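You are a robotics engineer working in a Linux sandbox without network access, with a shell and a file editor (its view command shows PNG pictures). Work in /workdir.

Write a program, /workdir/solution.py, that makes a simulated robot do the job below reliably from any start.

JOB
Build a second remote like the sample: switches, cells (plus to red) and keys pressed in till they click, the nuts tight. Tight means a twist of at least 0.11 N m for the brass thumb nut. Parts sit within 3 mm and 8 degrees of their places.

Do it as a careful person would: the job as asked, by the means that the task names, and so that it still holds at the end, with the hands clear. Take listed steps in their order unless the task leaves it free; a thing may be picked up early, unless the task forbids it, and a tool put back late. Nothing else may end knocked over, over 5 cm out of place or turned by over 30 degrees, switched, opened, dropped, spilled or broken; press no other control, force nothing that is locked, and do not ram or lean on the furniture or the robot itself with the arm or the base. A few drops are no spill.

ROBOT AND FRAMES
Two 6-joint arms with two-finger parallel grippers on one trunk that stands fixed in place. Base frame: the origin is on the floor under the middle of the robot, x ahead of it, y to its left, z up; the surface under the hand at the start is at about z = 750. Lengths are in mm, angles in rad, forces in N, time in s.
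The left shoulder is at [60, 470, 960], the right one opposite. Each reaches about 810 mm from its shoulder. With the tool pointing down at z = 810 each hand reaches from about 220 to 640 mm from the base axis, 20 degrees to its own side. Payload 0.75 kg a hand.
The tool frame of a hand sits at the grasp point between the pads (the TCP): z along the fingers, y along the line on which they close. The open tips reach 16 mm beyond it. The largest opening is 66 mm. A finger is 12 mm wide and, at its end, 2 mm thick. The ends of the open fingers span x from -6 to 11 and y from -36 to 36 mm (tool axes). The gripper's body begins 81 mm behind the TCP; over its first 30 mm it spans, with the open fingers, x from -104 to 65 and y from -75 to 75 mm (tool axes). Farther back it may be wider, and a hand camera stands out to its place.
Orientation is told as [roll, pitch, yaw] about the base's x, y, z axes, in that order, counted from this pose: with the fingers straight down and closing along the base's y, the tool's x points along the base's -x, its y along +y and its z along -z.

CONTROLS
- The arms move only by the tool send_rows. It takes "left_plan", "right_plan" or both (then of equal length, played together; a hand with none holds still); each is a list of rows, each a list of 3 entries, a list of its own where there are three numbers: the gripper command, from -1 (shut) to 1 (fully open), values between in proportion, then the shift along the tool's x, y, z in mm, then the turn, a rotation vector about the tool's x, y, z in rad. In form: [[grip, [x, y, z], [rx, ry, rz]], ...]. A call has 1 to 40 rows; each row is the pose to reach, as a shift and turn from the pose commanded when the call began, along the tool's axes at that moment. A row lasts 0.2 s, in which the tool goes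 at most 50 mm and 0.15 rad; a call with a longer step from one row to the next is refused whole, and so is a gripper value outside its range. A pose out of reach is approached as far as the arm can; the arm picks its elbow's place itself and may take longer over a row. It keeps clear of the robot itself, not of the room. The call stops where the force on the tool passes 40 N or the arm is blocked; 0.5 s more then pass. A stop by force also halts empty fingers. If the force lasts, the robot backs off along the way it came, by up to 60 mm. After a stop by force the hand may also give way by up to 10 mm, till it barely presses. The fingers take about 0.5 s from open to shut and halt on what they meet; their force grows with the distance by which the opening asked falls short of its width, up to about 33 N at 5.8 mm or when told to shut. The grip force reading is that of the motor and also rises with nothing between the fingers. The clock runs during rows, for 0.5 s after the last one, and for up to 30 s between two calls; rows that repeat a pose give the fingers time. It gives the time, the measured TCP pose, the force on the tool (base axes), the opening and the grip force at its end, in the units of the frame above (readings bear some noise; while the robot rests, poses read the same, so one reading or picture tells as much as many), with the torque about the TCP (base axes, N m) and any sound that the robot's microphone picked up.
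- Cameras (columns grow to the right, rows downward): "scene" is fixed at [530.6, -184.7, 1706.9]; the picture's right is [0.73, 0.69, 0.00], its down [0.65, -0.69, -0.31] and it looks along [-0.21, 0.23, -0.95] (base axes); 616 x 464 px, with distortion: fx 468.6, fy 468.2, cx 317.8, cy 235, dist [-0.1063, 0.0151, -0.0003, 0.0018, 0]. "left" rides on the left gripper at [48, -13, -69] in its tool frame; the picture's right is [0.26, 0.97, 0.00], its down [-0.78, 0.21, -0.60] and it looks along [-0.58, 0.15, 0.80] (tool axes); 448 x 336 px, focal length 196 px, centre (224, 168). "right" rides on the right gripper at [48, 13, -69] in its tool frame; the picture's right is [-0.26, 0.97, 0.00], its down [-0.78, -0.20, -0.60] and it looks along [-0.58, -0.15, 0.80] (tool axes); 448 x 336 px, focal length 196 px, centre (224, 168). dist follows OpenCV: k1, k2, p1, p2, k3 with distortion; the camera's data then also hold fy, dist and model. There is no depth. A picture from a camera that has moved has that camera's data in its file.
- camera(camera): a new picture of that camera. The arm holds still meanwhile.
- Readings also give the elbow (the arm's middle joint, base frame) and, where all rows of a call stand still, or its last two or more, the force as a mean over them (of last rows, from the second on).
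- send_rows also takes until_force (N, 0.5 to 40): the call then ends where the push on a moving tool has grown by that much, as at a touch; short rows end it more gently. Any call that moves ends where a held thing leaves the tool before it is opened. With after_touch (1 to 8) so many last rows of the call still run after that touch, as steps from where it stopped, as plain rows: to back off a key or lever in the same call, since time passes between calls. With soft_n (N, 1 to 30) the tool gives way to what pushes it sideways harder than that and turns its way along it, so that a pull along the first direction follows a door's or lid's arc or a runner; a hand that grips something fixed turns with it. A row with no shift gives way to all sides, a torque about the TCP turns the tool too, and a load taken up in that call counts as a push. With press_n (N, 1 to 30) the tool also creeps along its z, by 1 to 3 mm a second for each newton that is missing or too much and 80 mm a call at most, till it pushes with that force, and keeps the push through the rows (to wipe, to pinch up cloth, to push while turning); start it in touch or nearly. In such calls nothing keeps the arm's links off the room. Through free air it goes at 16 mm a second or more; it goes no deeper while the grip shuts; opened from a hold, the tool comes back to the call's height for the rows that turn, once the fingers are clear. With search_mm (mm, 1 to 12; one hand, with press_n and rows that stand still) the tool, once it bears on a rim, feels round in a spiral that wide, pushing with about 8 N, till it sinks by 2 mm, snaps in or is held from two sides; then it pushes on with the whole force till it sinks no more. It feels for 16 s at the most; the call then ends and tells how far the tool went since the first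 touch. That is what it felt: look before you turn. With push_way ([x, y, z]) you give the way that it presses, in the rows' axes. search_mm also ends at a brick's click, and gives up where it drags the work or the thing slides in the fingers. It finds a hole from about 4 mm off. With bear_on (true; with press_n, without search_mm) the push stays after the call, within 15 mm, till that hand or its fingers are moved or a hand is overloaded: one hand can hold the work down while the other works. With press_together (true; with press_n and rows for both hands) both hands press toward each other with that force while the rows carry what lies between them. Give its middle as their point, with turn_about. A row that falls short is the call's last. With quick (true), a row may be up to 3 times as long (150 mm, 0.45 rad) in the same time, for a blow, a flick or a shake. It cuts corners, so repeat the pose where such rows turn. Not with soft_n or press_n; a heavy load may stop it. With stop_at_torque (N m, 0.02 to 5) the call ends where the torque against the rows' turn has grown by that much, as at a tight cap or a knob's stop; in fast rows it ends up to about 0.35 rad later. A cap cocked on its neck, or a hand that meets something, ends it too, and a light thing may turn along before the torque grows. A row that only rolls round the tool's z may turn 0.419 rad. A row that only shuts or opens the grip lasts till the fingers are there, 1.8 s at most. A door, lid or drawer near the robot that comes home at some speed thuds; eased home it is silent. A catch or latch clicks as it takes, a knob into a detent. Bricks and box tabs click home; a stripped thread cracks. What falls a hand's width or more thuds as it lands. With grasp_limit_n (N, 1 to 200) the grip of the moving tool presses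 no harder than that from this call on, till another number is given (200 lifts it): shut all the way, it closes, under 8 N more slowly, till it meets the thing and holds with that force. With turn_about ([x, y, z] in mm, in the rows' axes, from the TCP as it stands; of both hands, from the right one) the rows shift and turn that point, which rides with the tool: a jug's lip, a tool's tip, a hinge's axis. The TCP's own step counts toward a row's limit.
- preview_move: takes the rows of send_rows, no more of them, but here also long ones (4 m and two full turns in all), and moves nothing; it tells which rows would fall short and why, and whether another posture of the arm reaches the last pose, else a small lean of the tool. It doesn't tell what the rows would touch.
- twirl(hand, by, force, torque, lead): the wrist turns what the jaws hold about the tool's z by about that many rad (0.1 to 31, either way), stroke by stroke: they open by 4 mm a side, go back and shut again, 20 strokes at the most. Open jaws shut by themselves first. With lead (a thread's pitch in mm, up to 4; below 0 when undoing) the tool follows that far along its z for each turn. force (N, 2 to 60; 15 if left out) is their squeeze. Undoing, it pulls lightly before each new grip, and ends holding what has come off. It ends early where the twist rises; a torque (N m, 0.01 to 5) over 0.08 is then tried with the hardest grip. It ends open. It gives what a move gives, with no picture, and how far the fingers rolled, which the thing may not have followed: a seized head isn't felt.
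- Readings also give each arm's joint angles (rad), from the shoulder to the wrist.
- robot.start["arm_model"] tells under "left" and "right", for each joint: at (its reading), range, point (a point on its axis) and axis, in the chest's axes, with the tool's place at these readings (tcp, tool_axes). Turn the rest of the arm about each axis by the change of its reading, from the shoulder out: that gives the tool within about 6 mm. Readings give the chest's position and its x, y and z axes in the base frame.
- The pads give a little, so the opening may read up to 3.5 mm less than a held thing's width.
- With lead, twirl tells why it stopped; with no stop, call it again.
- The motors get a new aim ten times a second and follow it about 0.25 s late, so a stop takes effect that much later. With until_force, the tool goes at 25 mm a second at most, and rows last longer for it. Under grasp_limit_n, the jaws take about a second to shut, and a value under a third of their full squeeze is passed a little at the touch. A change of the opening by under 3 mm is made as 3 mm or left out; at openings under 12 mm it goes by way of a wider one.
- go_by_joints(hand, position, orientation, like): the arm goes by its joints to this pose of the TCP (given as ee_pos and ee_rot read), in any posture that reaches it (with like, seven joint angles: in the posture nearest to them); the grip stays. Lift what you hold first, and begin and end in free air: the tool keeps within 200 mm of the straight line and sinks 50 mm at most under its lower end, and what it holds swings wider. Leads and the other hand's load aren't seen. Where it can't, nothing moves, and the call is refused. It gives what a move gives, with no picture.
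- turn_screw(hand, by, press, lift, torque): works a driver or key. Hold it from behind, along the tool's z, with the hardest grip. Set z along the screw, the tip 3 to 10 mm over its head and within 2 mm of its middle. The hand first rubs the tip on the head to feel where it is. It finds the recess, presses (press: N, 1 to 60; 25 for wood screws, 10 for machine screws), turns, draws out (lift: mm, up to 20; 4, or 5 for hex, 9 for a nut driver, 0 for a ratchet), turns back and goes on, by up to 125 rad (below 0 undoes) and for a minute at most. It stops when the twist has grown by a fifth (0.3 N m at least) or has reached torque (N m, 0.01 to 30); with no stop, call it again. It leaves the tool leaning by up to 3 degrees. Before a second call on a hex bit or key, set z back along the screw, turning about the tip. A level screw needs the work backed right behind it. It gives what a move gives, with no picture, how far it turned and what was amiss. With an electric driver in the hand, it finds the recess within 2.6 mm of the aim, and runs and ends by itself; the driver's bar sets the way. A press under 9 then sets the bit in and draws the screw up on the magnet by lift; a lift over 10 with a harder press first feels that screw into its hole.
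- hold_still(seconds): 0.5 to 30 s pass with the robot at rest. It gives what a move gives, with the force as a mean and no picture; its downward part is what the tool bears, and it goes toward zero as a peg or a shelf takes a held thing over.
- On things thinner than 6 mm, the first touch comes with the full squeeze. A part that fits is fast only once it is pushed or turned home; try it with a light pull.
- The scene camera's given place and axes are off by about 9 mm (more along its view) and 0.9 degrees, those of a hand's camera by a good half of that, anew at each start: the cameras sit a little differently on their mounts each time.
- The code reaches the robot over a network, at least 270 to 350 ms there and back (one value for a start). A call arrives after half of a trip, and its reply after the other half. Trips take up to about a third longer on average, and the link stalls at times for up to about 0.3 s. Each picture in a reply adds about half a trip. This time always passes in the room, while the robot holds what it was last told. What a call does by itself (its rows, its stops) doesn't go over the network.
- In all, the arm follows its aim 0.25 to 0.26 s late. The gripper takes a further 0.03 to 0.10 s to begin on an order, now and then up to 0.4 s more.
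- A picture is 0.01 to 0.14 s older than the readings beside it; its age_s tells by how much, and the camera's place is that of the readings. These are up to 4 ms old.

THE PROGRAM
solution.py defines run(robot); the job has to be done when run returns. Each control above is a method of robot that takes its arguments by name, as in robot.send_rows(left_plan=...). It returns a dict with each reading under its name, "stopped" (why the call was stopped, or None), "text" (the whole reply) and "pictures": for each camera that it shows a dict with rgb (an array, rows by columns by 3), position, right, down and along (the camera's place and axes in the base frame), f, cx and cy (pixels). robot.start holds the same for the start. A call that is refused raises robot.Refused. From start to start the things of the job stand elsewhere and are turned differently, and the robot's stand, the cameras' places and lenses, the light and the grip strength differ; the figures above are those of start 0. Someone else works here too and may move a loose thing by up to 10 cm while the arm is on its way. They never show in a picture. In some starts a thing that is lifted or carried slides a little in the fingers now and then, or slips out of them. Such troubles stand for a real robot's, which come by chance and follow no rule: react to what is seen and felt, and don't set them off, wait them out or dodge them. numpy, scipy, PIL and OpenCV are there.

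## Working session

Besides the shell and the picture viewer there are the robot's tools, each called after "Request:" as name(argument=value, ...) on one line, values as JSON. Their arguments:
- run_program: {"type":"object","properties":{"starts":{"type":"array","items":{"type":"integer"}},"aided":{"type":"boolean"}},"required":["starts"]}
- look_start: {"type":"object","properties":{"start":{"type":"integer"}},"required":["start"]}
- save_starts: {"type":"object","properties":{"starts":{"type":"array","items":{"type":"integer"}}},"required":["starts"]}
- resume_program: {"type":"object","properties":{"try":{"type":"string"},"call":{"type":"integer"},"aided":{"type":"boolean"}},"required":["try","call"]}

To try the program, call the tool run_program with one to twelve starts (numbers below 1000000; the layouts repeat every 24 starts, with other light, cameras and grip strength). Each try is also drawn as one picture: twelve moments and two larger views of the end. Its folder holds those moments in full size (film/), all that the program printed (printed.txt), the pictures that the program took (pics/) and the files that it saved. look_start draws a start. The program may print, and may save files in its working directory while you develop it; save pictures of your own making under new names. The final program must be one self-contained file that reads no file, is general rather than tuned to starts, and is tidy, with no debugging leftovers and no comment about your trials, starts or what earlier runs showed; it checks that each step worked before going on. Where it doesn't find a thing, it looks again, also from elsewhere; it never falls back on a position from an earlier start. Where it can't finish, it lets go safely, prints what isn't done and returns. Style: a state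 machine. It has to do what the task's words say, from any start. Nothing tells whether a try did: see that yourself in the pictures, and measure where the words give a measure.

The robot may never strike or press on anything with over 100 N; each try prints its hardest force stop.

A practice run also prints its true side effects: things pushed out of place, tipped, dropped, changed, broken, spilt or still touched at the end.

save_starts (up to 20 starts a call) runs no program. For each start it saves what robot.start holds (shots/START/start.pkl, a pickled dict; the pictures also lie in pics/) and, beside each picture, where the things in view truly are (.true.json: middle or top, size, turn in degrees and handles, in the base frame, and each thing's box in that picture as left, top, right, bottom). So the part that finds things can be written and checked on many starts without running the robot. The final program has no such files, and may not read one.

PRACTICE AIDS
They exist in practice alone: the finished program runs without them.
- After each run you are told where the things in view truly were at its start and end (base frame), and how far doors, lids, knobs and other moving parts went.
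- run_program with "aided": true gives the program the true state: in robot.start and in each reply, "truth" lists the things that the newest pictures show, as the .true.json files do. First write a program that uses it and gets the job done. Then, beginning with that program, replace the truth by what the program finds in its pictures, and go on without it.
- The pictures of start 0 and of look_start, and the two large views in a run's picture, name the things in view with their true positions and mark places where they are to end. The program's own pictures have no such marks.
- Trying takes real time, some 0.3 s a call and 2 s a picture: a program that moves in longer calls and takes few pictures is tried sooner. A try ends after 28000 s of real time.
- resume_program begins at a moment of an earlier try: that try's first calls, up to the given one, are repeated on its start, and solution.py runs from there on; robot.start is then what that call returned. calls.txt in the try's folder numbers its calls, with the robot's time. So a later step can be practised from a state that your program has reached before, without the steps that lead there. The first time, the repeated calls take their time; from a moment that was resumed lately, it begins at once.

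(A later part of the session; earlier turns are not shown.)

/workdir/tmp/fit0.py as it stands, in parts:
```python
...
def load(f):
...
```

View /workdir/tmp/a.png

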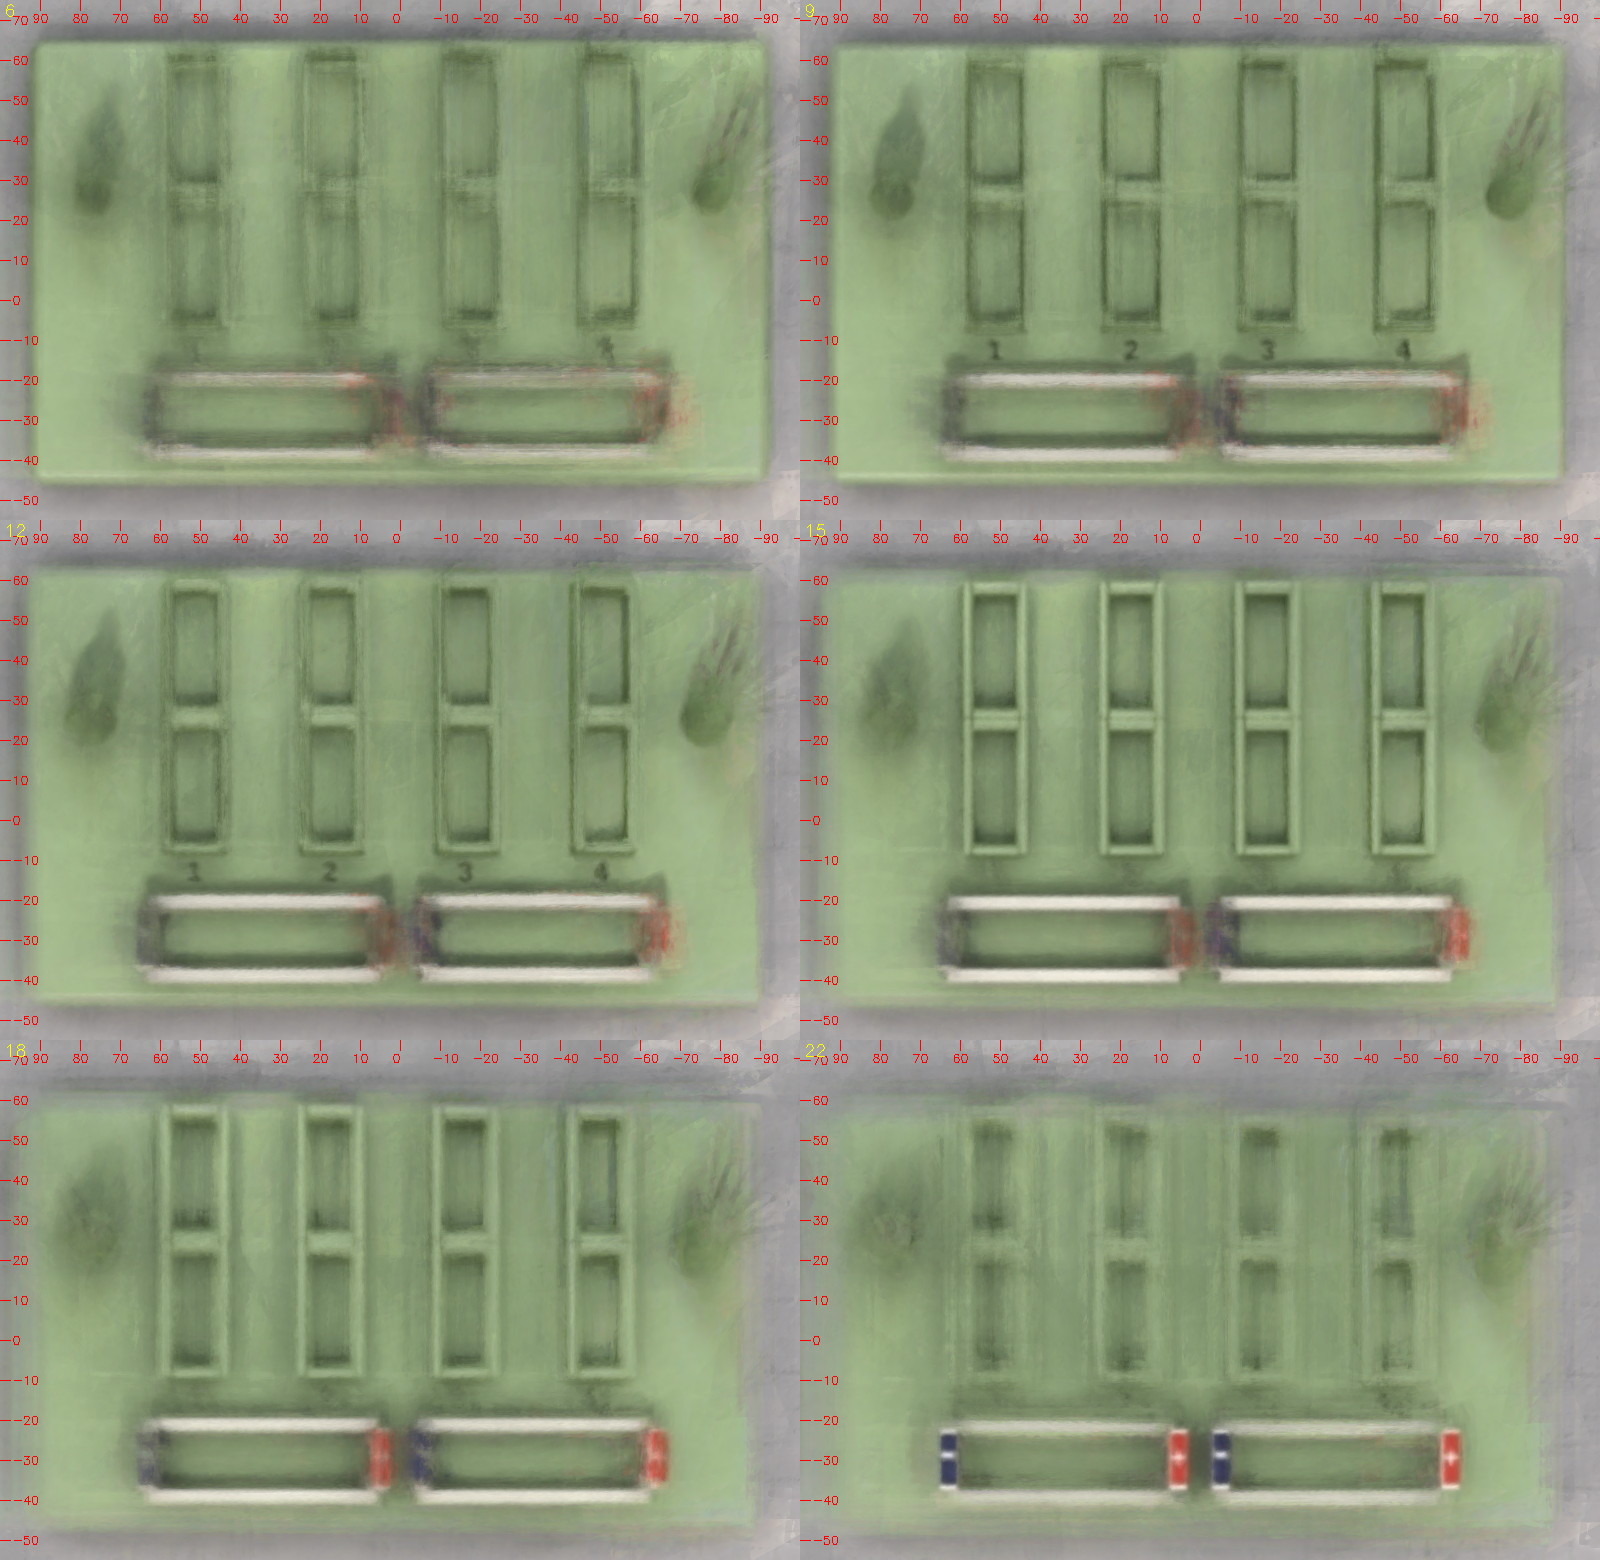

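```bash
cd /workdir && ls && cat lib0.py && ls tmp runs
```

```text
lib0.py
pics
runs
shots
solution.py
start0
tmp
import numpy as np, pickle
from scipy.spatial.transform import Rotation as Rot
R0=np.diag([-1.,1.,-1.])
def rpy2R(r): return Rot.from_euler('xyz',r).as_matrix()@R0
def R2rpy(R): return Rot.from_matrix(R@R0.T).as_euler('xyz')
LOG=[]
def keep(tag,r):
    LOG.append((tag,r)); return r
def dump(): pickle.dump(LOG,open('log.pkl','wb'))
def show(tag,r,h):
    print(tag,r['t'],r['stopped'],r[h+'_ee_pos'],r[h+'_ee_rot'],r[h+'_ft_force'],r[h+'_grip_width'],r[h+'_joint angles'],list(r.get('pictures',{}).keys()))
def look_pose(h,target,dist,az,el):
    """camera looks at target from azimuth az (dir of view), el= angle from vertical"""
    s=1 if h=='left' else -1
    c=np.array([48,-13*s,-69.]);al=np.array([-.58,.15*s,.8]);ri=np.array([.26*s,.97,0]);al/=np.linalg.norm(al);ri-=al*(ri@al);ri/=np.linalg.norm(ri);dn=np.cross(al,ri)
    A=np.array([np.cos(az)*np.sin(el),np.sin(az)*np.sin(el),-np.cos(el)])
    RI=np.array([-np.sin(az),np.cos(az),0]);DN=np.cross(A,RI)
    R=np.c_[RI,DN,A]@np.c_[ri,dn,al].T
    return np.array(target)-A*dist-R@c,R
def rx(a): return Rot.from_rotvec([a,0,0]).as_matrix()
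def ry(a): return Rot.from_rotvec([0,a,0]).as_matrix()
def rz(a): return Rot.from_rotvec([0,0,a]).as_matrix()
def fk(h,q):
    s=-1 if h=='left' else 1
    p=np.array([60,-470.*s,960]);R=rz(s*q[0])@ry(q[1])
    p=p+R@[59.55,0,300];R=R@ry(q[2])
    p=p+R@[0,0,300];R=R@rz(s*q[3])@ry(q[4])@rz(s*q[5])
    return p+R@[0,0,200],R
def jq(r,h): return np.delete(np.array(r[h+'_joint angles']),2)
def jac(h,q):
    p,R=fk(h,q);J=np.zeros((6,6))
    for i in range(6):
        d=np.array(q,float);d[i]+=1e-5;p2,R2=fk(h,d)
        J[:3,i]=(p2-p)/1e-5;J[3:,i]=Rot.from_matrix(R2@R.T).as_rotvec()/1e-5
    return J
def ik(h,p,R,q):
    q=np.array(q,float)
    for _ in range(20):
        p0,R0_=fk(h,q);e=np.r_[p-p0,Rot.from_matrix(R@R0_.T).as_rotvec()]
        if np.abs(e).max()<1e-7:break
        q+=np.linalg.solve(jac(h,q),e)
    return q
class Arm:
    def __init__(s,robot,h): s.robot=robot;s.h=h;s.g=1.
    def joints(s,p,R):
        r=s.robot.go_by_joints(hand=s.h,position=list(map(float,p)),orientation=list(map(float,R2rpy(R))))
        s.p=np.array(p,float);s.R=R;s.r=r;return r
    def to(s,p,R=None,g=None,v=30,w=.14,hold=0,tag='',**kw):
        R=s.R if R is None else R
        if g is not None:s.g=g
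        d=s.R.T@(np.array(p)-s.p);a=Rot.from_matrix(s.R.T@R).as_rotvec()
        n=max(1,int(np.ceil(max(np.linalg.norm(d)/v,np.linalg.norm(a)/w))))
        rows=[[s.g,list(d*min(1,(i+1)/n)),list(a*min(1,(i+1)/n))] for i in range(n+hold)]
        r=s.robot.send_rows(**{s.h+'_plan':rows},**kw)
        s.p=np.array(p,float);s.R=R;s.r=r
        LOG.append(('move',dict(r,cmd=(s.p,s.R),hand=s.h,tag=tag)))
        return r
def aik(h,p,R):
    s=-1 if h=='left' else 1
    W=p-200*R[:,2]-[60,-470.*s,960]
    a=np.arctan2(W[1],W[0]);r=np.hypot(W[0],W[1]);d=np.hypot(r,W[2])
    L1=np.hypot(59.55,300);a0=np.arctan2(59.55,300)
    c=(d*d-L1*L1-9e4)/(600*L1)
    if c>=1:return None
    e=np.arccos(c);q1=np.arctan2(r,W[2])-np.arctan2(300*np.sin(e),L1+300*np.cos(e))-a0;q2=e+a0
    M=(rz(a)@ry(q1+q2)).T@R
    return np.array([s*a,q1,q2,s*np.arctan2(M[1,2],M[0,2]),np.arccos(np.clip(M[2,2],-1,1)),s*np.arctan2(M[2,1],-M[2,0])])
def qmove(A,qs,tag='',**kw):
    rows=[]
    for q in qs:
        p,R=fk(A.h,q)
        rows.append([A.g,list(A.R.T@(p-A.p)),list(Rot.from_matrix(A.R.T@R).as_rotvec())])
    r=A.robot.send_rows(**{A.h+'_plan':rows},**kw)
    A.p,A.R,A.r=p,R,r
    LOG.append(('move',dict(r,cmd=(p,R),hand=A.h,tag=tag,qs=qs)))
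    return r
runs:
002_start1
004_start8
005_start32
005_start8
006_start24
006_start25
006_start26
006_start27
006_start28
006_start30
006_start37
006_start38

tmp:
a.png
b.png
cam.py
fit0.py
fit1.py
fit2.py
fit3.py
fr.pkl
geo.py
k0.py
k1.py
k2.py
mos.py
off.npy
plot.py
poses.pkl
poses2.pkl
v0.py
v1.py
v2.py
v3.py
v4.py
v5.py
```

```bash
cd /workdir && cat tmp/cam.py tmp/mos.py tmp/fit0.py tmp/geo.py; cat solution.py | tail -60
```

```text
import numpy as np,cv2
def project(p,P):
    P=np.atleast_2d(np.asarray(P,float))-p['position']
    x=P@p['right'];y=P@p['down'];z=P@p['along']
    x=x/z;y=y/z
    if 'dist' in p:
        k1,k2,p1,p2,k3=p['dist'];r=x*x+y*y;g=1+k1*r+k2*r*r+k3*r**3
        x,y=x*g+2*p1*x*y+p2*(r+2*x*x),y*g+p1*(r+2*y*y)+2*p2*x*y
    return np.c_[p['f']*x+p['cx'],p.get('fy',p['f'])*y+p['cy']]
def ortho(p,x0,x1,y0,y1,z,s=1.):
    xs=np.arange(x1,x0,-1/s);ys=np.arange(y1,y0,-1/s)
    X,Y=np.meshgrid(xs,ys,indexing='ij')
    uv=project(p,np.c_[X.ravel(),Y.ravel(),np.full(X.size,z)]).reshape(X.shape+(2,)).astype(np.float32)
    return cv2.remap(p['rgb'],uv[...,0]-.5,uv[...,1]-.5,cv2.INTER_CUBIC)
import sys,pickle,numpy as np,cv2
from PIL import Image
def mosaic(ims,cols,out,scale=1,labels=None):
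    o=[]
    for i,im in enumerate(ims):
        im=np.ascontiguousarray(im)
        if im.ndim==2: im=np.dstack([im]*3)
        if scale!=1: im=cv2.resize(im,None,fx=scale,fy=scale,interpolation=cv2.INTER_CUBIC)
        else: im=im.copy()
        if labels: cv2.putText(im,str(labels[i]),(4,16),0,.55,(255,255,0),1)
        o.append(im)
    H=max(i.shape[0] for i in o);W=max(i.shape[1] for i in o)
    o=[np.pad(i,((0,H-i.shape[0]),(0,W-i.shape[1]),(0,0))) for i in o]
    while len(o)%cols:o.append(np.zeros_like(o[0]))
    Image.fromarray(np.vstack([np.hstack(o[i:i+cols]) for i in range(0,len(o),cols)])).save(out)
if __name__=='__main__':
    run=sys.argv[1];tags=sys.argv[4:]
    L=pickle.load(open(run+'/log.pkl','rb'))
    ims=[];lab=[]
    for t,r in L:
        if t in tags:
            for c,p in r['pictures'].items(): ims.append(p['rgb']);lab.append(t)
    mosaic(ims,int(sys.argv[2]),'tmp/a.png',float(sys.argv[3]),lab)
import pickle,sys,glob,numpy as np,cv2
sys.path.insert(0,'tmp');sys.path.insert(0,'.')
from lib0 import *
from mos import mosaic
np.set_printoptions(precision=2,suppress=True,linewidth=200)
def expm(w): return Rot.from_rotvec(w).as_matrix()
class View:
    def __init__(s,pic):
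        s.rgb=pic['rgb'];s.f=pic['f'];s.c=np.array([pic['cx'],pic['cy']])
        R=np.c_[pic['right'],pic['down'],pic['along']];U,_,V=np.linalg.svd(R);s.R=U@V;s.p=np.array(pic['position'],float)
        s.R0=s.R.copy();s.p0=s.p.copy()
        s.im=s.rgb.astype(np.float32);s.lg=np.log(s.im.mean(2)+8);s.lb=np.log(s.im[...,2]+8)
    def proj(s,P):
        c=(P-s.p)@s.R
        return c[...,:2]/np.maximum(c[...,2:],1e-3)*s.f+s.c,c[...,2]
    def samp(s,im,uv):
        sh=uv.shape[:-1];uv=(uv.reshape(-1,sh[-1],2)-.5).astype(np.float32)
        o=cv2.remap(im,uv[...,0],uv[...,1],cv2.INTER_LINEAR,borderMode=cv2.BORDER_REPLICATE)
        return o.reshape(sh+im.shape[2:])
    def ortho(s,x0,x1,y0,y1,z,k,im=None):
        X,Y=np.meshgrid(np.arange(x1-.5/k,x0,-1/k),np.arange(y1-.5/k,y0,-1/k),indexing='ij')
        uv,d=s.proj(np.dstack([X,Y,np.full_like(X,z)]));uv=(uv-.5).astype(np.float32)
        return cv2.remap(s.rgb if im is None else im,uv[...,0],uv[...,1],cv2.INTER_CUBIC)
GX=np.arange(-85,96,20.);GY=np.arange(-400,401,20.)
def mat_points(m,GX=GX,GY=GY,hx=105,hy=420):
    P=[];N=[];K=[];I=[]
    for i,x in enumerate(GX):
        for y in np.arange(-395,400,10.): P.append((x,y,0));N.append((1,0,0));K.append(0);I.append(i)
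    for i,y in enumerate(GY):
        for x in np.arange(-90,95,10.): P.append((x,y,0));N.append((0,1,0));K.append(0);I.append(10+i)
    for k,s in enumerate((-1,1)):
        for y in np.arange(-415,416,5.): P.append((s*hx,y,0));N.append((s,0,0));K.append(1);I.append(51+k)
        for x in np.arange(-100,101,5.): P.append((x,s*hy,0));N.append((0,s,0));K.append(1);I.append(53+k)
    return np.array(P)+m,np.array(N,float),np.array(K),np.array(I)
def measure(v,P,N,K,rng):
    T=np.cross(N,[0,0,1.])
    uv,z=v.proj(P);t=v.proj(P+T)[0]-uv;tl=np.linalg.norm(t,axis=1);t/=tl[:,None]+1e-9
    n=np.c_[-t[:,1],t[:,0]];sc=((v.proj(P+N)[0]-uv)*n).sum(1);n*=np.sign(sc)[:,None];sc=np.abs(sc)
    ok=(z>20)&(uv>4).all(1)&(uv<v.c*2-4).all(1)&((sc>.45)|(K==1))
    idx=np.where(ok)[0];uv,t,n,tl,sc,K=uv[ok],t[ok],n[ok],tl[ok],sc[ok],K[ok]
    if len(idx)==0: return idx,uv,n,np.zeros(0),np.zeros(0)
    s=np.arange(-rng-4,rng+4.01,.5)
    pts=uv[:,None,None]+s[None,None,:,None]*n[:,None,None]+np.linspace(-3,3,5)[None,:,None,None]*(t*tl[:,None])[:,None,None]
    g=v.samp(v.lg,pts).mean(1);b=v.samp(v.lb,pts).mean(1)
    g=cv2.GaussianBlur(g,(7,1),1.1);b=cv2.GaussianBlur(b,(7,1),1.1)
    c=slice(8,-8);w=len(s)-16
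    sh=lambda a,k:a[:,8+k:8+k+w]
    ridge=(sh(g,-5)+sh(g,5))/2-sh(g,0)
    lvl=np.percentile(v.lg[:170],85)
    good=(np.abs(sh(g,-5)-sh(g,5))<.05)&(sh(g,0)>lvl-.8)&(ridge<.15)
    edge=np.exp(sh(b,-2))-np.exp(sh(b,2))
    ge=(sh(b,-7)>lvl-.8)&(sh(b,-7)-sh(b,7)>.5)
    r=np.where(K[:,None]==0,ridge/.02,edge/25);val=np.where(K[:,None]==0,good,ge)
    k=np.argmax((r*val)[:,1:-1],1)+1;a=np.arange(len(k))
    r0,r1,r2=r[a,k-1],r[a,k],r[a,k+1]
    d=s[c][k]+.5*np.clip((r0-r2)/(2*(r0-2*r1+r2)-1e-9),-.5,.5)
    wgt=np.clip(r1,0,1.5)*val[a,k]*(r1>=r0)*(r1>=r2)*(r1>.3)
    m=wgt>0
    return idx[m],uv[m],n[m],d[m],wgt[m]
def jac_cam(v,P,n):
    c=(P-v.p)@v.R
    g=np.c_[n/c[:,2:],-(n*c[:,:2]).sum(1)/c[:,2]**2]*v.f@v.R.T
    return -np.c_[g,np.cross(P-v.p,g)]
def fit(v,M,ranges=(10,6,4,3,2),edges_first=0,sig=(10,.1)):
    P,N,K,I=M
    for it,rng in enumerate(ranges):
        sel=(K==1) if it<edges_first else np.ones(len(K),bool)
        idx,uv,n,d,w=measure(v,P[sel],N[sel],K[sel],rng)
        if len(idx)<10: return 0,None
        idx=np.where(sel)[0][idx]
        J=jac_cam(v,P[idx],n);x=np.zeros(6)
        x0=np.r_[v.p-v.p0,Rot.from_matrix(v.R@v.R0.T).as_rotvec()];Pi=np.diag(1/np.repeat(sig,3)**2)
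        for s in np.geomspace(rng,max(.4,rng/6),8):
            r=d-J@x;W=w/(1+(r/s)**2)**2/max(.5,s)**2
            H=J.T@(J*W[:,None])+Pi;x=np.linalg.solve(H,J.T@(W*d)-Pi@x0)
        v.p=v.p+x[:3];v.R=expm(x[3:])@v.R
    r=d-J@x
    v.meas=(idx,uv+n*d[:,None],n,w,r);v.cov=np.linalg.inv(H)
    return (w*(np.abs(r)<.5)).sum(),r
def draw(v,M):
    im=cv2.resize(v.rgb,None,fx=2,fy=2,interpolation=cv2.INTER_CUBIC)
    uv,z=v.proj(M[0])
    for p in uv[(z>10)&(np.abs(uv)<1000).all(1)]: cv2.circle(im,(int(p[0]*2),int(p[1]*2)),1,(255,0,0),-1)
    if hasattr(v,'meas'):
        for p,r in zip(v.meas[1],v.meas[4]):
            if abs(r)<.5: cv2.circle(im,(int(p[0]*2),int(p[1]*2)),2,(0,255,0),-1)
    return im
def load(f):
    L=pickle.load(open(f,'rb'));S=L[0][1]
    pl=[t for t in S['truth'] if 'plate' in t['name']][0]['centre']
    out=[];last=None
    for t,r in L:
        if t=='move':last=r
        if t=='pic':
            h,p=list(r['pictures'].items())[0];v=View(p);v.h=h;v.q=jq(last,h);v.qc=last['qs'][-1];v.last=last;out.append(v)
    return S,np.array([pl[0]-60,pl[1]+220,759.]),out
def brute(v,M,rs,n=25):
    best=(0,v.p0,v.R0,None)
    for k in range(n):
        v.p=v.p0+rs.normal(0,4,3)*(k>0);v.R=expm(rs.normal(0,.025,3)*(k>0))@v.R0
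        sc,r=fit(v,M,(25,12,8,5,3,2) if k%2==0 else (10,8,5,3,2),2*(k%2==0))
        if sc>best[0]: best=(sc,v.p,v.R,None)
    v.p,v.R=best[1:3];return fit(v,M,(2,2))
if __name__=='__main__':
    S,m,V=load('runs/006_start24/log.pkl');M=mat_points(m);rs=np.random.default_rng(0)
    ims=[]
    for v in V[:12]:
        sc,r=brute(v,M,rs)
        print(round(sc),v.p-v.p0,np.degrees(Rot.from_matrix(v.R@v.R0.T).as_rotvec()),np.median(np.abs(r)))
        ims.append(draw(v,M))
    mosaic(ims[:4],2,'tmp/a.png')
from fit0 import *
def views(runs=None,hand=None):
    ALL=pickle.load(open('tmp/poses2.pkl','rb'));VV={};out=[]
    for a in ALL:
        if runs and not any(r in a['f'] for r in runs): continue
        if a['sc']<150 or (hand and a['h']!=hand): continue
        if a['f'] not in VV: VV[a['f']]=load(a['f'])[2]
        v=VV[a['f']][a['i']];v.p=(a['p']-a['m'])*.996;v.R=a['R'];v.m=a['m'];v.run=a['f'];out.append(v)
    return out
def stack(V,box,z,k,axis=2,maxd=260):
    x0,x1,y0,y1=box
    X,Y=np.meshgrid(np.arange(x1-.5/k,x0,-1/k),np.arange(y1-.5/k,y0,-1/k),indexing='ij')
    P=np.dstack([X,Y,np.full_like(X,z)]);S=[]
    for v in V:
        uv,d=v.proj(P);ok=(uv>1).all(2)&(uv<v.c*2-1).all(2)&(d>0)&(np.linalg.norm(P-v.p,axis=2)<maxd)
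        if ok.mean()<.05: continue
        im=v.samp(v.im,uv);ok&=im.max(2)>45;im[~ok]=np.nan;S.append(im)
    import warnings;warnings.simplefilter('ignore')
    return np.nan_to_num(np.nanmedian(S,0)).astype(np.uint8)
def axes(im,box,k,step=10):
    x0,x1,y0,y1=box;im=im.copy()
    for x in range(int(np.ceil(x0/step))*step,x1,step): cv2.putText(im,str(x),(12,int((x1-x)*k)+4),0,.4,(255,0,0));cv2.line(im,(0,int((x1-x)*k)),(10,int((x1-x)*k)),(255,0,0))
    for y in range(int(np.ceil(y0/step))*step,y1,step): cv2.putText(im,str(y),(int((y1-y)*k)-8,22),0,.4,(255,0,0));cv2.line(im,(int((y1-y)*k),0),(int((y1-y)*k),10),(255,0,0))
    return im
if __name__=='__main__':
    V=views(['26','37','28'],'left');box=(-55,75,-100,100)
    ims=[axes(stack(V,box,z,4),box,4) for z in(6,9,12,15,18,22)]
    mosaic(ims,2,'tmp/a.png',labels=[6,9,12,15,18,22])
        n=max(1,int(np.ceil(max(np.linalg.norm(d)/v,np.linalg.norm(a)/w))))
        rows=[[s.g,list(d*min(1,(i+1)/n)),list(a*min(1,(i+1)/n))] for i in range(n+hold)]
        r=s.robot.send_rows(**{s.h+'_plan':rows},**kw)
        s.p=np.array(p,float);s.R=R;s.r=r
        LOG.append(('move',dict(r,cmd=(s.p,s.R),hand=s.h,tag=tag)))
        return r
def aik(h,p,R):
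    s=-1 if h=='left' else 1
    W=p-200*R[:,2]-[60,-470.*s,960]
    a=np.arctan2(W[1],W[0]);r=np.hypot(W[0],W[1]);d=np.hypot(r,W[2])
    L1=np.hypot(59.55,300);a0=np.arctan2(59.55,300)
    c=(d*d-L1*L1-9e4)/(600*L1)
    if c>=1:return None
    e=np.arccos(c);q1=np.arctan2(r,W[2])-np.arctan2(300*np.sin(e),L1+300*np.cos(e))-a0;q2=e+a0
    M=(rz(a)@ry(q1+q2)).T@R
    return np.array([s*a,q1,q2,s*np.arctan2(M[1,2],M[0,2]),np.arccos(np.clip(M[2,2],-1,1)),s*np.arctan2(M[2,1],-M[2,0])])
def qmove(A,qs,tag='',**kw):
    rows=[]
    for q in qs:
        p,R=fk(A.h,q)
        rows.append([A.g,list(A.R.T@(p-A.p)),list(Rot.from_matrix(A.R.T@R).as_rotvec())])
    r=A.robot.send_rows(**{A.h+'_plan':rows},**kw)
    A.p,A.R,A.r=p,R,r
    LOG.append(('move',dict(r,cmd=(p,R),hand=A.h,tag=tag,qs=qs)))
    return r
import time
def run(robot):
    keep('start',robot.start)
    pl=[t for t in robot.start['truth'] if 'plate' in t['name']][0]['centre']
    rng=np.random.default_rng(int(abs(robot.start['left_ee_pos'][0])*10))
    A=Arm(robot,'left');B=Arm(robot,'right')
    B.joints([330,-400,950],R0)
    A.joints([330,400,950],R0)
    for arm,n,y0,y1 in((A,30,-20,420),(B,16,-330,0)):
        h=arm.h
        q=aik(h,arm.p,arm.R)
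        k=0
        while k<n:
            p=np.array([pl[0]+rng.uniform(-130,40),rng.uniform(y0,y1),rng.uniform(865,915)])
            if p[1]>pl[1]+380:p[2]=max(p[2],900)
            R=rz(rng.uniform(-2.2,2.2) if k%2 else rng.uniform(-.5,.5))@rx(rng.uniform(-.15,.15))@ry(rng.uniform(-.3,.55))@R0
            q1=aik(h,p,R)
            if q1 is None or q1[2]<.5 or q1[4]<.4 or abs(q1[5])>2.8 or abs(q1[3])>1.2 or q1[1]>1.15: continue
            m=int(max(np.linalg.norm(p-arm.p)/35,np.abs(q1-q).max()/.1))+2
            if m>36: continue
            qs=[q+(q1-q)*(i+1)/m for i in range(m)]
            if min(fk(h,x)[0][2] for x in qs)<860: continue
            try: qmove(arm,qs+[q1],'big')
            except robot.Refused as e: print(e);continue
            keep('pic',robot.camera(camera=h))
            for j in range(2):
                d=rng.choice([-1,1],6)*np.array([.015,.06,.04,.03,.03,.02])
                q2=q1+d
                if fk(h,q2)[0][2]>860:
                    qmove(arm,[(q1+q2)/2,q2,q2],'small');qmove(arm,[(q1+q2)/2,q1,q1],'small');break
            if k%3==0: keep('pic',robot.camera(camera=h))
            q=q1;k+=1
        arm.joints([330,400 if h=='left' else -400,950],R0)
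    keep('scene',robot.camera(camera='scene'))
    dump()
```

View /workdir/start0/pics/000_scene.png

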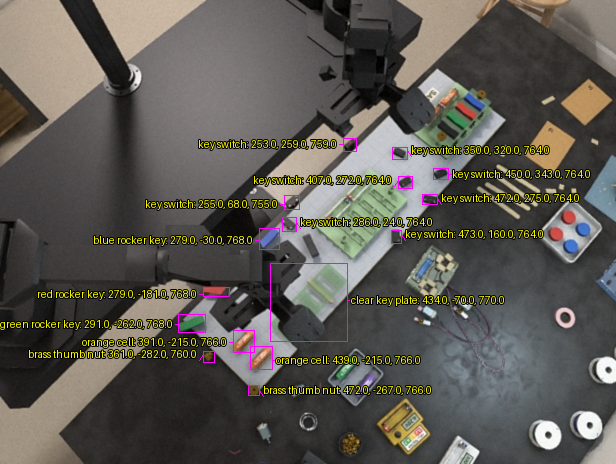

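```bash
cd /workdir && ls shots/0 shots/0/pics runs/004_start8 runs/004_start8/pics | head -80; python3 -c "
import json,glob
for f in glob.glob('shots/0/pics/*scene*.true.json'):
    for t in json.load(open(f)): print(t)
"; which gcc cc clang tcc; python3 -c "import numba" ; python3 --version
```

```text
runs/004_start8:
calls.txt
film
film.png
log.pkl
pics
printed.txt
solution.py

runs/004_start8/pics:
000_left.json
000_left.png
000_right.json
000_right.png
000_scene.json
000_scene.png
002_right.json
002_right.png
004_left.json
004_left.png
007_left.json
007_left.png
009_left.json
009_left.png
012_left.json
012_left.png
014_left.json
014_left.png
017_left.json
017_left.png
019_left.json
019_left.png
022_left.json
022_left.png
024_left.json
024_left.png
027_left.json
027_left.png
029_left.json
029_left.png
032_left.json
032_left.png
034_left.json
034_left.png
037_left.json
037_left.png
040_right.json
040_right.png
043_right.json
043_right.png
045_right.json
045_right.png
048_right.json
048_right.png
050_right.json
050_right.png
053_right.json
053_right.png
055_right.json
055_right.png
058_right.json
058_right.png
060_right.json
060_right.png
061_scene.json
061_scene.png

shots/0:
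pics
start.pkl

shots/0/pics:
000_left.json
000_left.png
000_left.true.json
000_right.json
000_right.png
000_right.true.json
000_scene.json
000_scene.png
time_s
things
Python 3.13.15which: no gcc in (/usr/local/sbin:/usr/local/bin:/usr/sbin:/usr/bin:/sbin:/bin)
which: no cc in (/usr/local/sbin:/usr/local/bin:/usr/sbin:/usr/bin:/sbin:/bin)
which: no clang in (/usr/local/sbin:/usr/local/bin:/usr/sbin:/usr/bin:/sbin:/bin)
which: no tcc in (/usr/local/sbin:/usr/local/bin:/usr/sbin:/usr/bin:/sbin:/bin)
Traceback (most recent call last):
  File "<string>", line 1, in <module>
    import numba
ModuleNotFoundError: No module named 'numba'
```

```bash
cd /workdir && python3 tmp/mos.py runs/004_start8 3 1.5 L1 L2 L3 L4 L5 L6 && cp tmp/a.png tmp/b.png && python3 tmp/mos.py runs/004_start8 3 1.5 L7 L8 L9 L10 L11 L12; python3 -c "
import json,glob
for f in glob.glob('shots/0/pics/*scene*.true.json'):
    for t in json.load(open(f))['things']: print(t)
"
```

```text
{'name': 'clear key plate', 'centre': [434.0, -70.0, 770.0], 'size': [172.0, 56.0, 5.0], 'yaw': -90.0, 'tilt': 0, 'foot_top_z': [768.0, 773.0], 'box': [271, 263, 347, 344]}
{'name': 'key switch', 'centre': [286.0, 24.0, 764.0], 'size': [10.0, 28.0, 18.0], 'yaw': 84.0, 'tilt': 90, 'foot_top_z': [759.0, 769.0], 'box': [282, 217, 296, 231]}
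{'name': 'key switch', 'centre': [255.0, 68.0, 755.0], 'size': [10.0, 28.0, 18.0], 'yaw': 164.0, 'tilt': 90, 'foot_top_z': [750.0, 760.0], 'box': [284, 195, 299, 209]}
{'name': 'key switch', 'centre': [472.0, 275.0, 764.0], 'size': [10.0, 28.0, 18.0], 'yaw': 28.0, 'tilt': 90, 'foot_top_z': [759.0, 769.0], 'box': [422, 194, 437, 204]}
{'name': 'key switch', 'centre': [350.0, 320.0, 764.0], 'size': [10.0, 28.0, 18.0], 'yaw': -63.0, 'tilt': 90, 'foot_top_z': [759.0, 769.0], 'box': [392, 147, 407, 159]}
{'name': 'key switch', 'centre': [473.0, 160.0, 764.0], 'size': [10.0, 28.0, 18.0], 'yaw': -38.0, 'tilt': 90, 'foot_top_z': [759.0, 769.0], 'box': [391, 230, 401, 243]}
{'name': 'key switch', 'centre': [450.0, 343.0, 764.0], 'size': [10.0, 28.0, 18.0], 'yaw': -15.0, 'tilt': 90, 'foot_top_z': [759.0, 769.0], 'box': [433, 168, 448, 179]}
{'name': 'key switch', 'centre': [253.0, 259.0, 759.0], 'size': [10.0, 28.0, 18.0], 'yaw': 174.0, 'tilt': 0, 'foot_top_z': [750.0, 768.0], 'box': [343, 138, 356, 151]}
{'name': 'key switch', 'centre': [407.0, 272.0, 764.0], 'size': [10.0, 28.0, 18.0], 'yaw': 160.0, 'tilt': 90, 'foot_top_z': [759.0, 769.0], 'box': [398, 176, 412, 188]}
{'name': 'orange cell', 'centre': [439.0, -215.0, 766.0], 'size': [50.0, 14.0, 14.0], 'yaw': -90.0, 'tilt': 11, 'foot_top_z': [758.0, 774.0], 'box': [250, 346, 272, 369]}
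{'name': 'orange cell', 'centre': [391.0, -215.0, 766.0], 'size': [50.0, 14.0, 14.0], 'yaw': -90.0, 'tilt': 11, 'foot_top_z': [758.0, 774.0], 'box': [233, 330, 254, 352]}
{'name': 'brass thumb nut', 'centre': [361.0, -282.0, 760.0], 'size': [20.0, 19.0, 14.0], 'yaw': -1.0, 'tilt': 90, 'foot_top_z': [747.0, 772.0], 'box': [203, 351, 214, 362]}
{'name': 'brass thumb nut', 'centre': [472.0, -267.0, 766.0], 'size': [20.0, 19.0, 14.0], 'yaw': -160.0, 'tilt': 0, 'foot_top_z': [759.0, 773.0], 'box': [248, 385, 259, 395]}
{'name': 'blue rocker key', 'centre': [279.0, -30.0, 768.0], 'size': [16.0, 50.0, 17.0], 'yaw': 1.0, 'tilt': 0, 'foot_top_z': [759.0, 776.0], 'box': [259, 228, 279, 249]}
{'name': 'red rocker key', 'centre': [279.0, -181.0, 768.0], 'size': [16.0, 50.0, 17.0], 'yaw': -55.0, 'tilt': 0, 'foot_top_z': [759.0, 776.0], 'box': [203, 287, 229, 296]}
{'name': 'green rocker key', 'centre': [291.0, -262.0, 768.0], 'size': [16.0, 50.0, 17.0], 'yaw': 156.0, 'tilt': 0, 'foot_top_z': [759.0, 776.0], 'box': [178, 314, 205, 332]}
```

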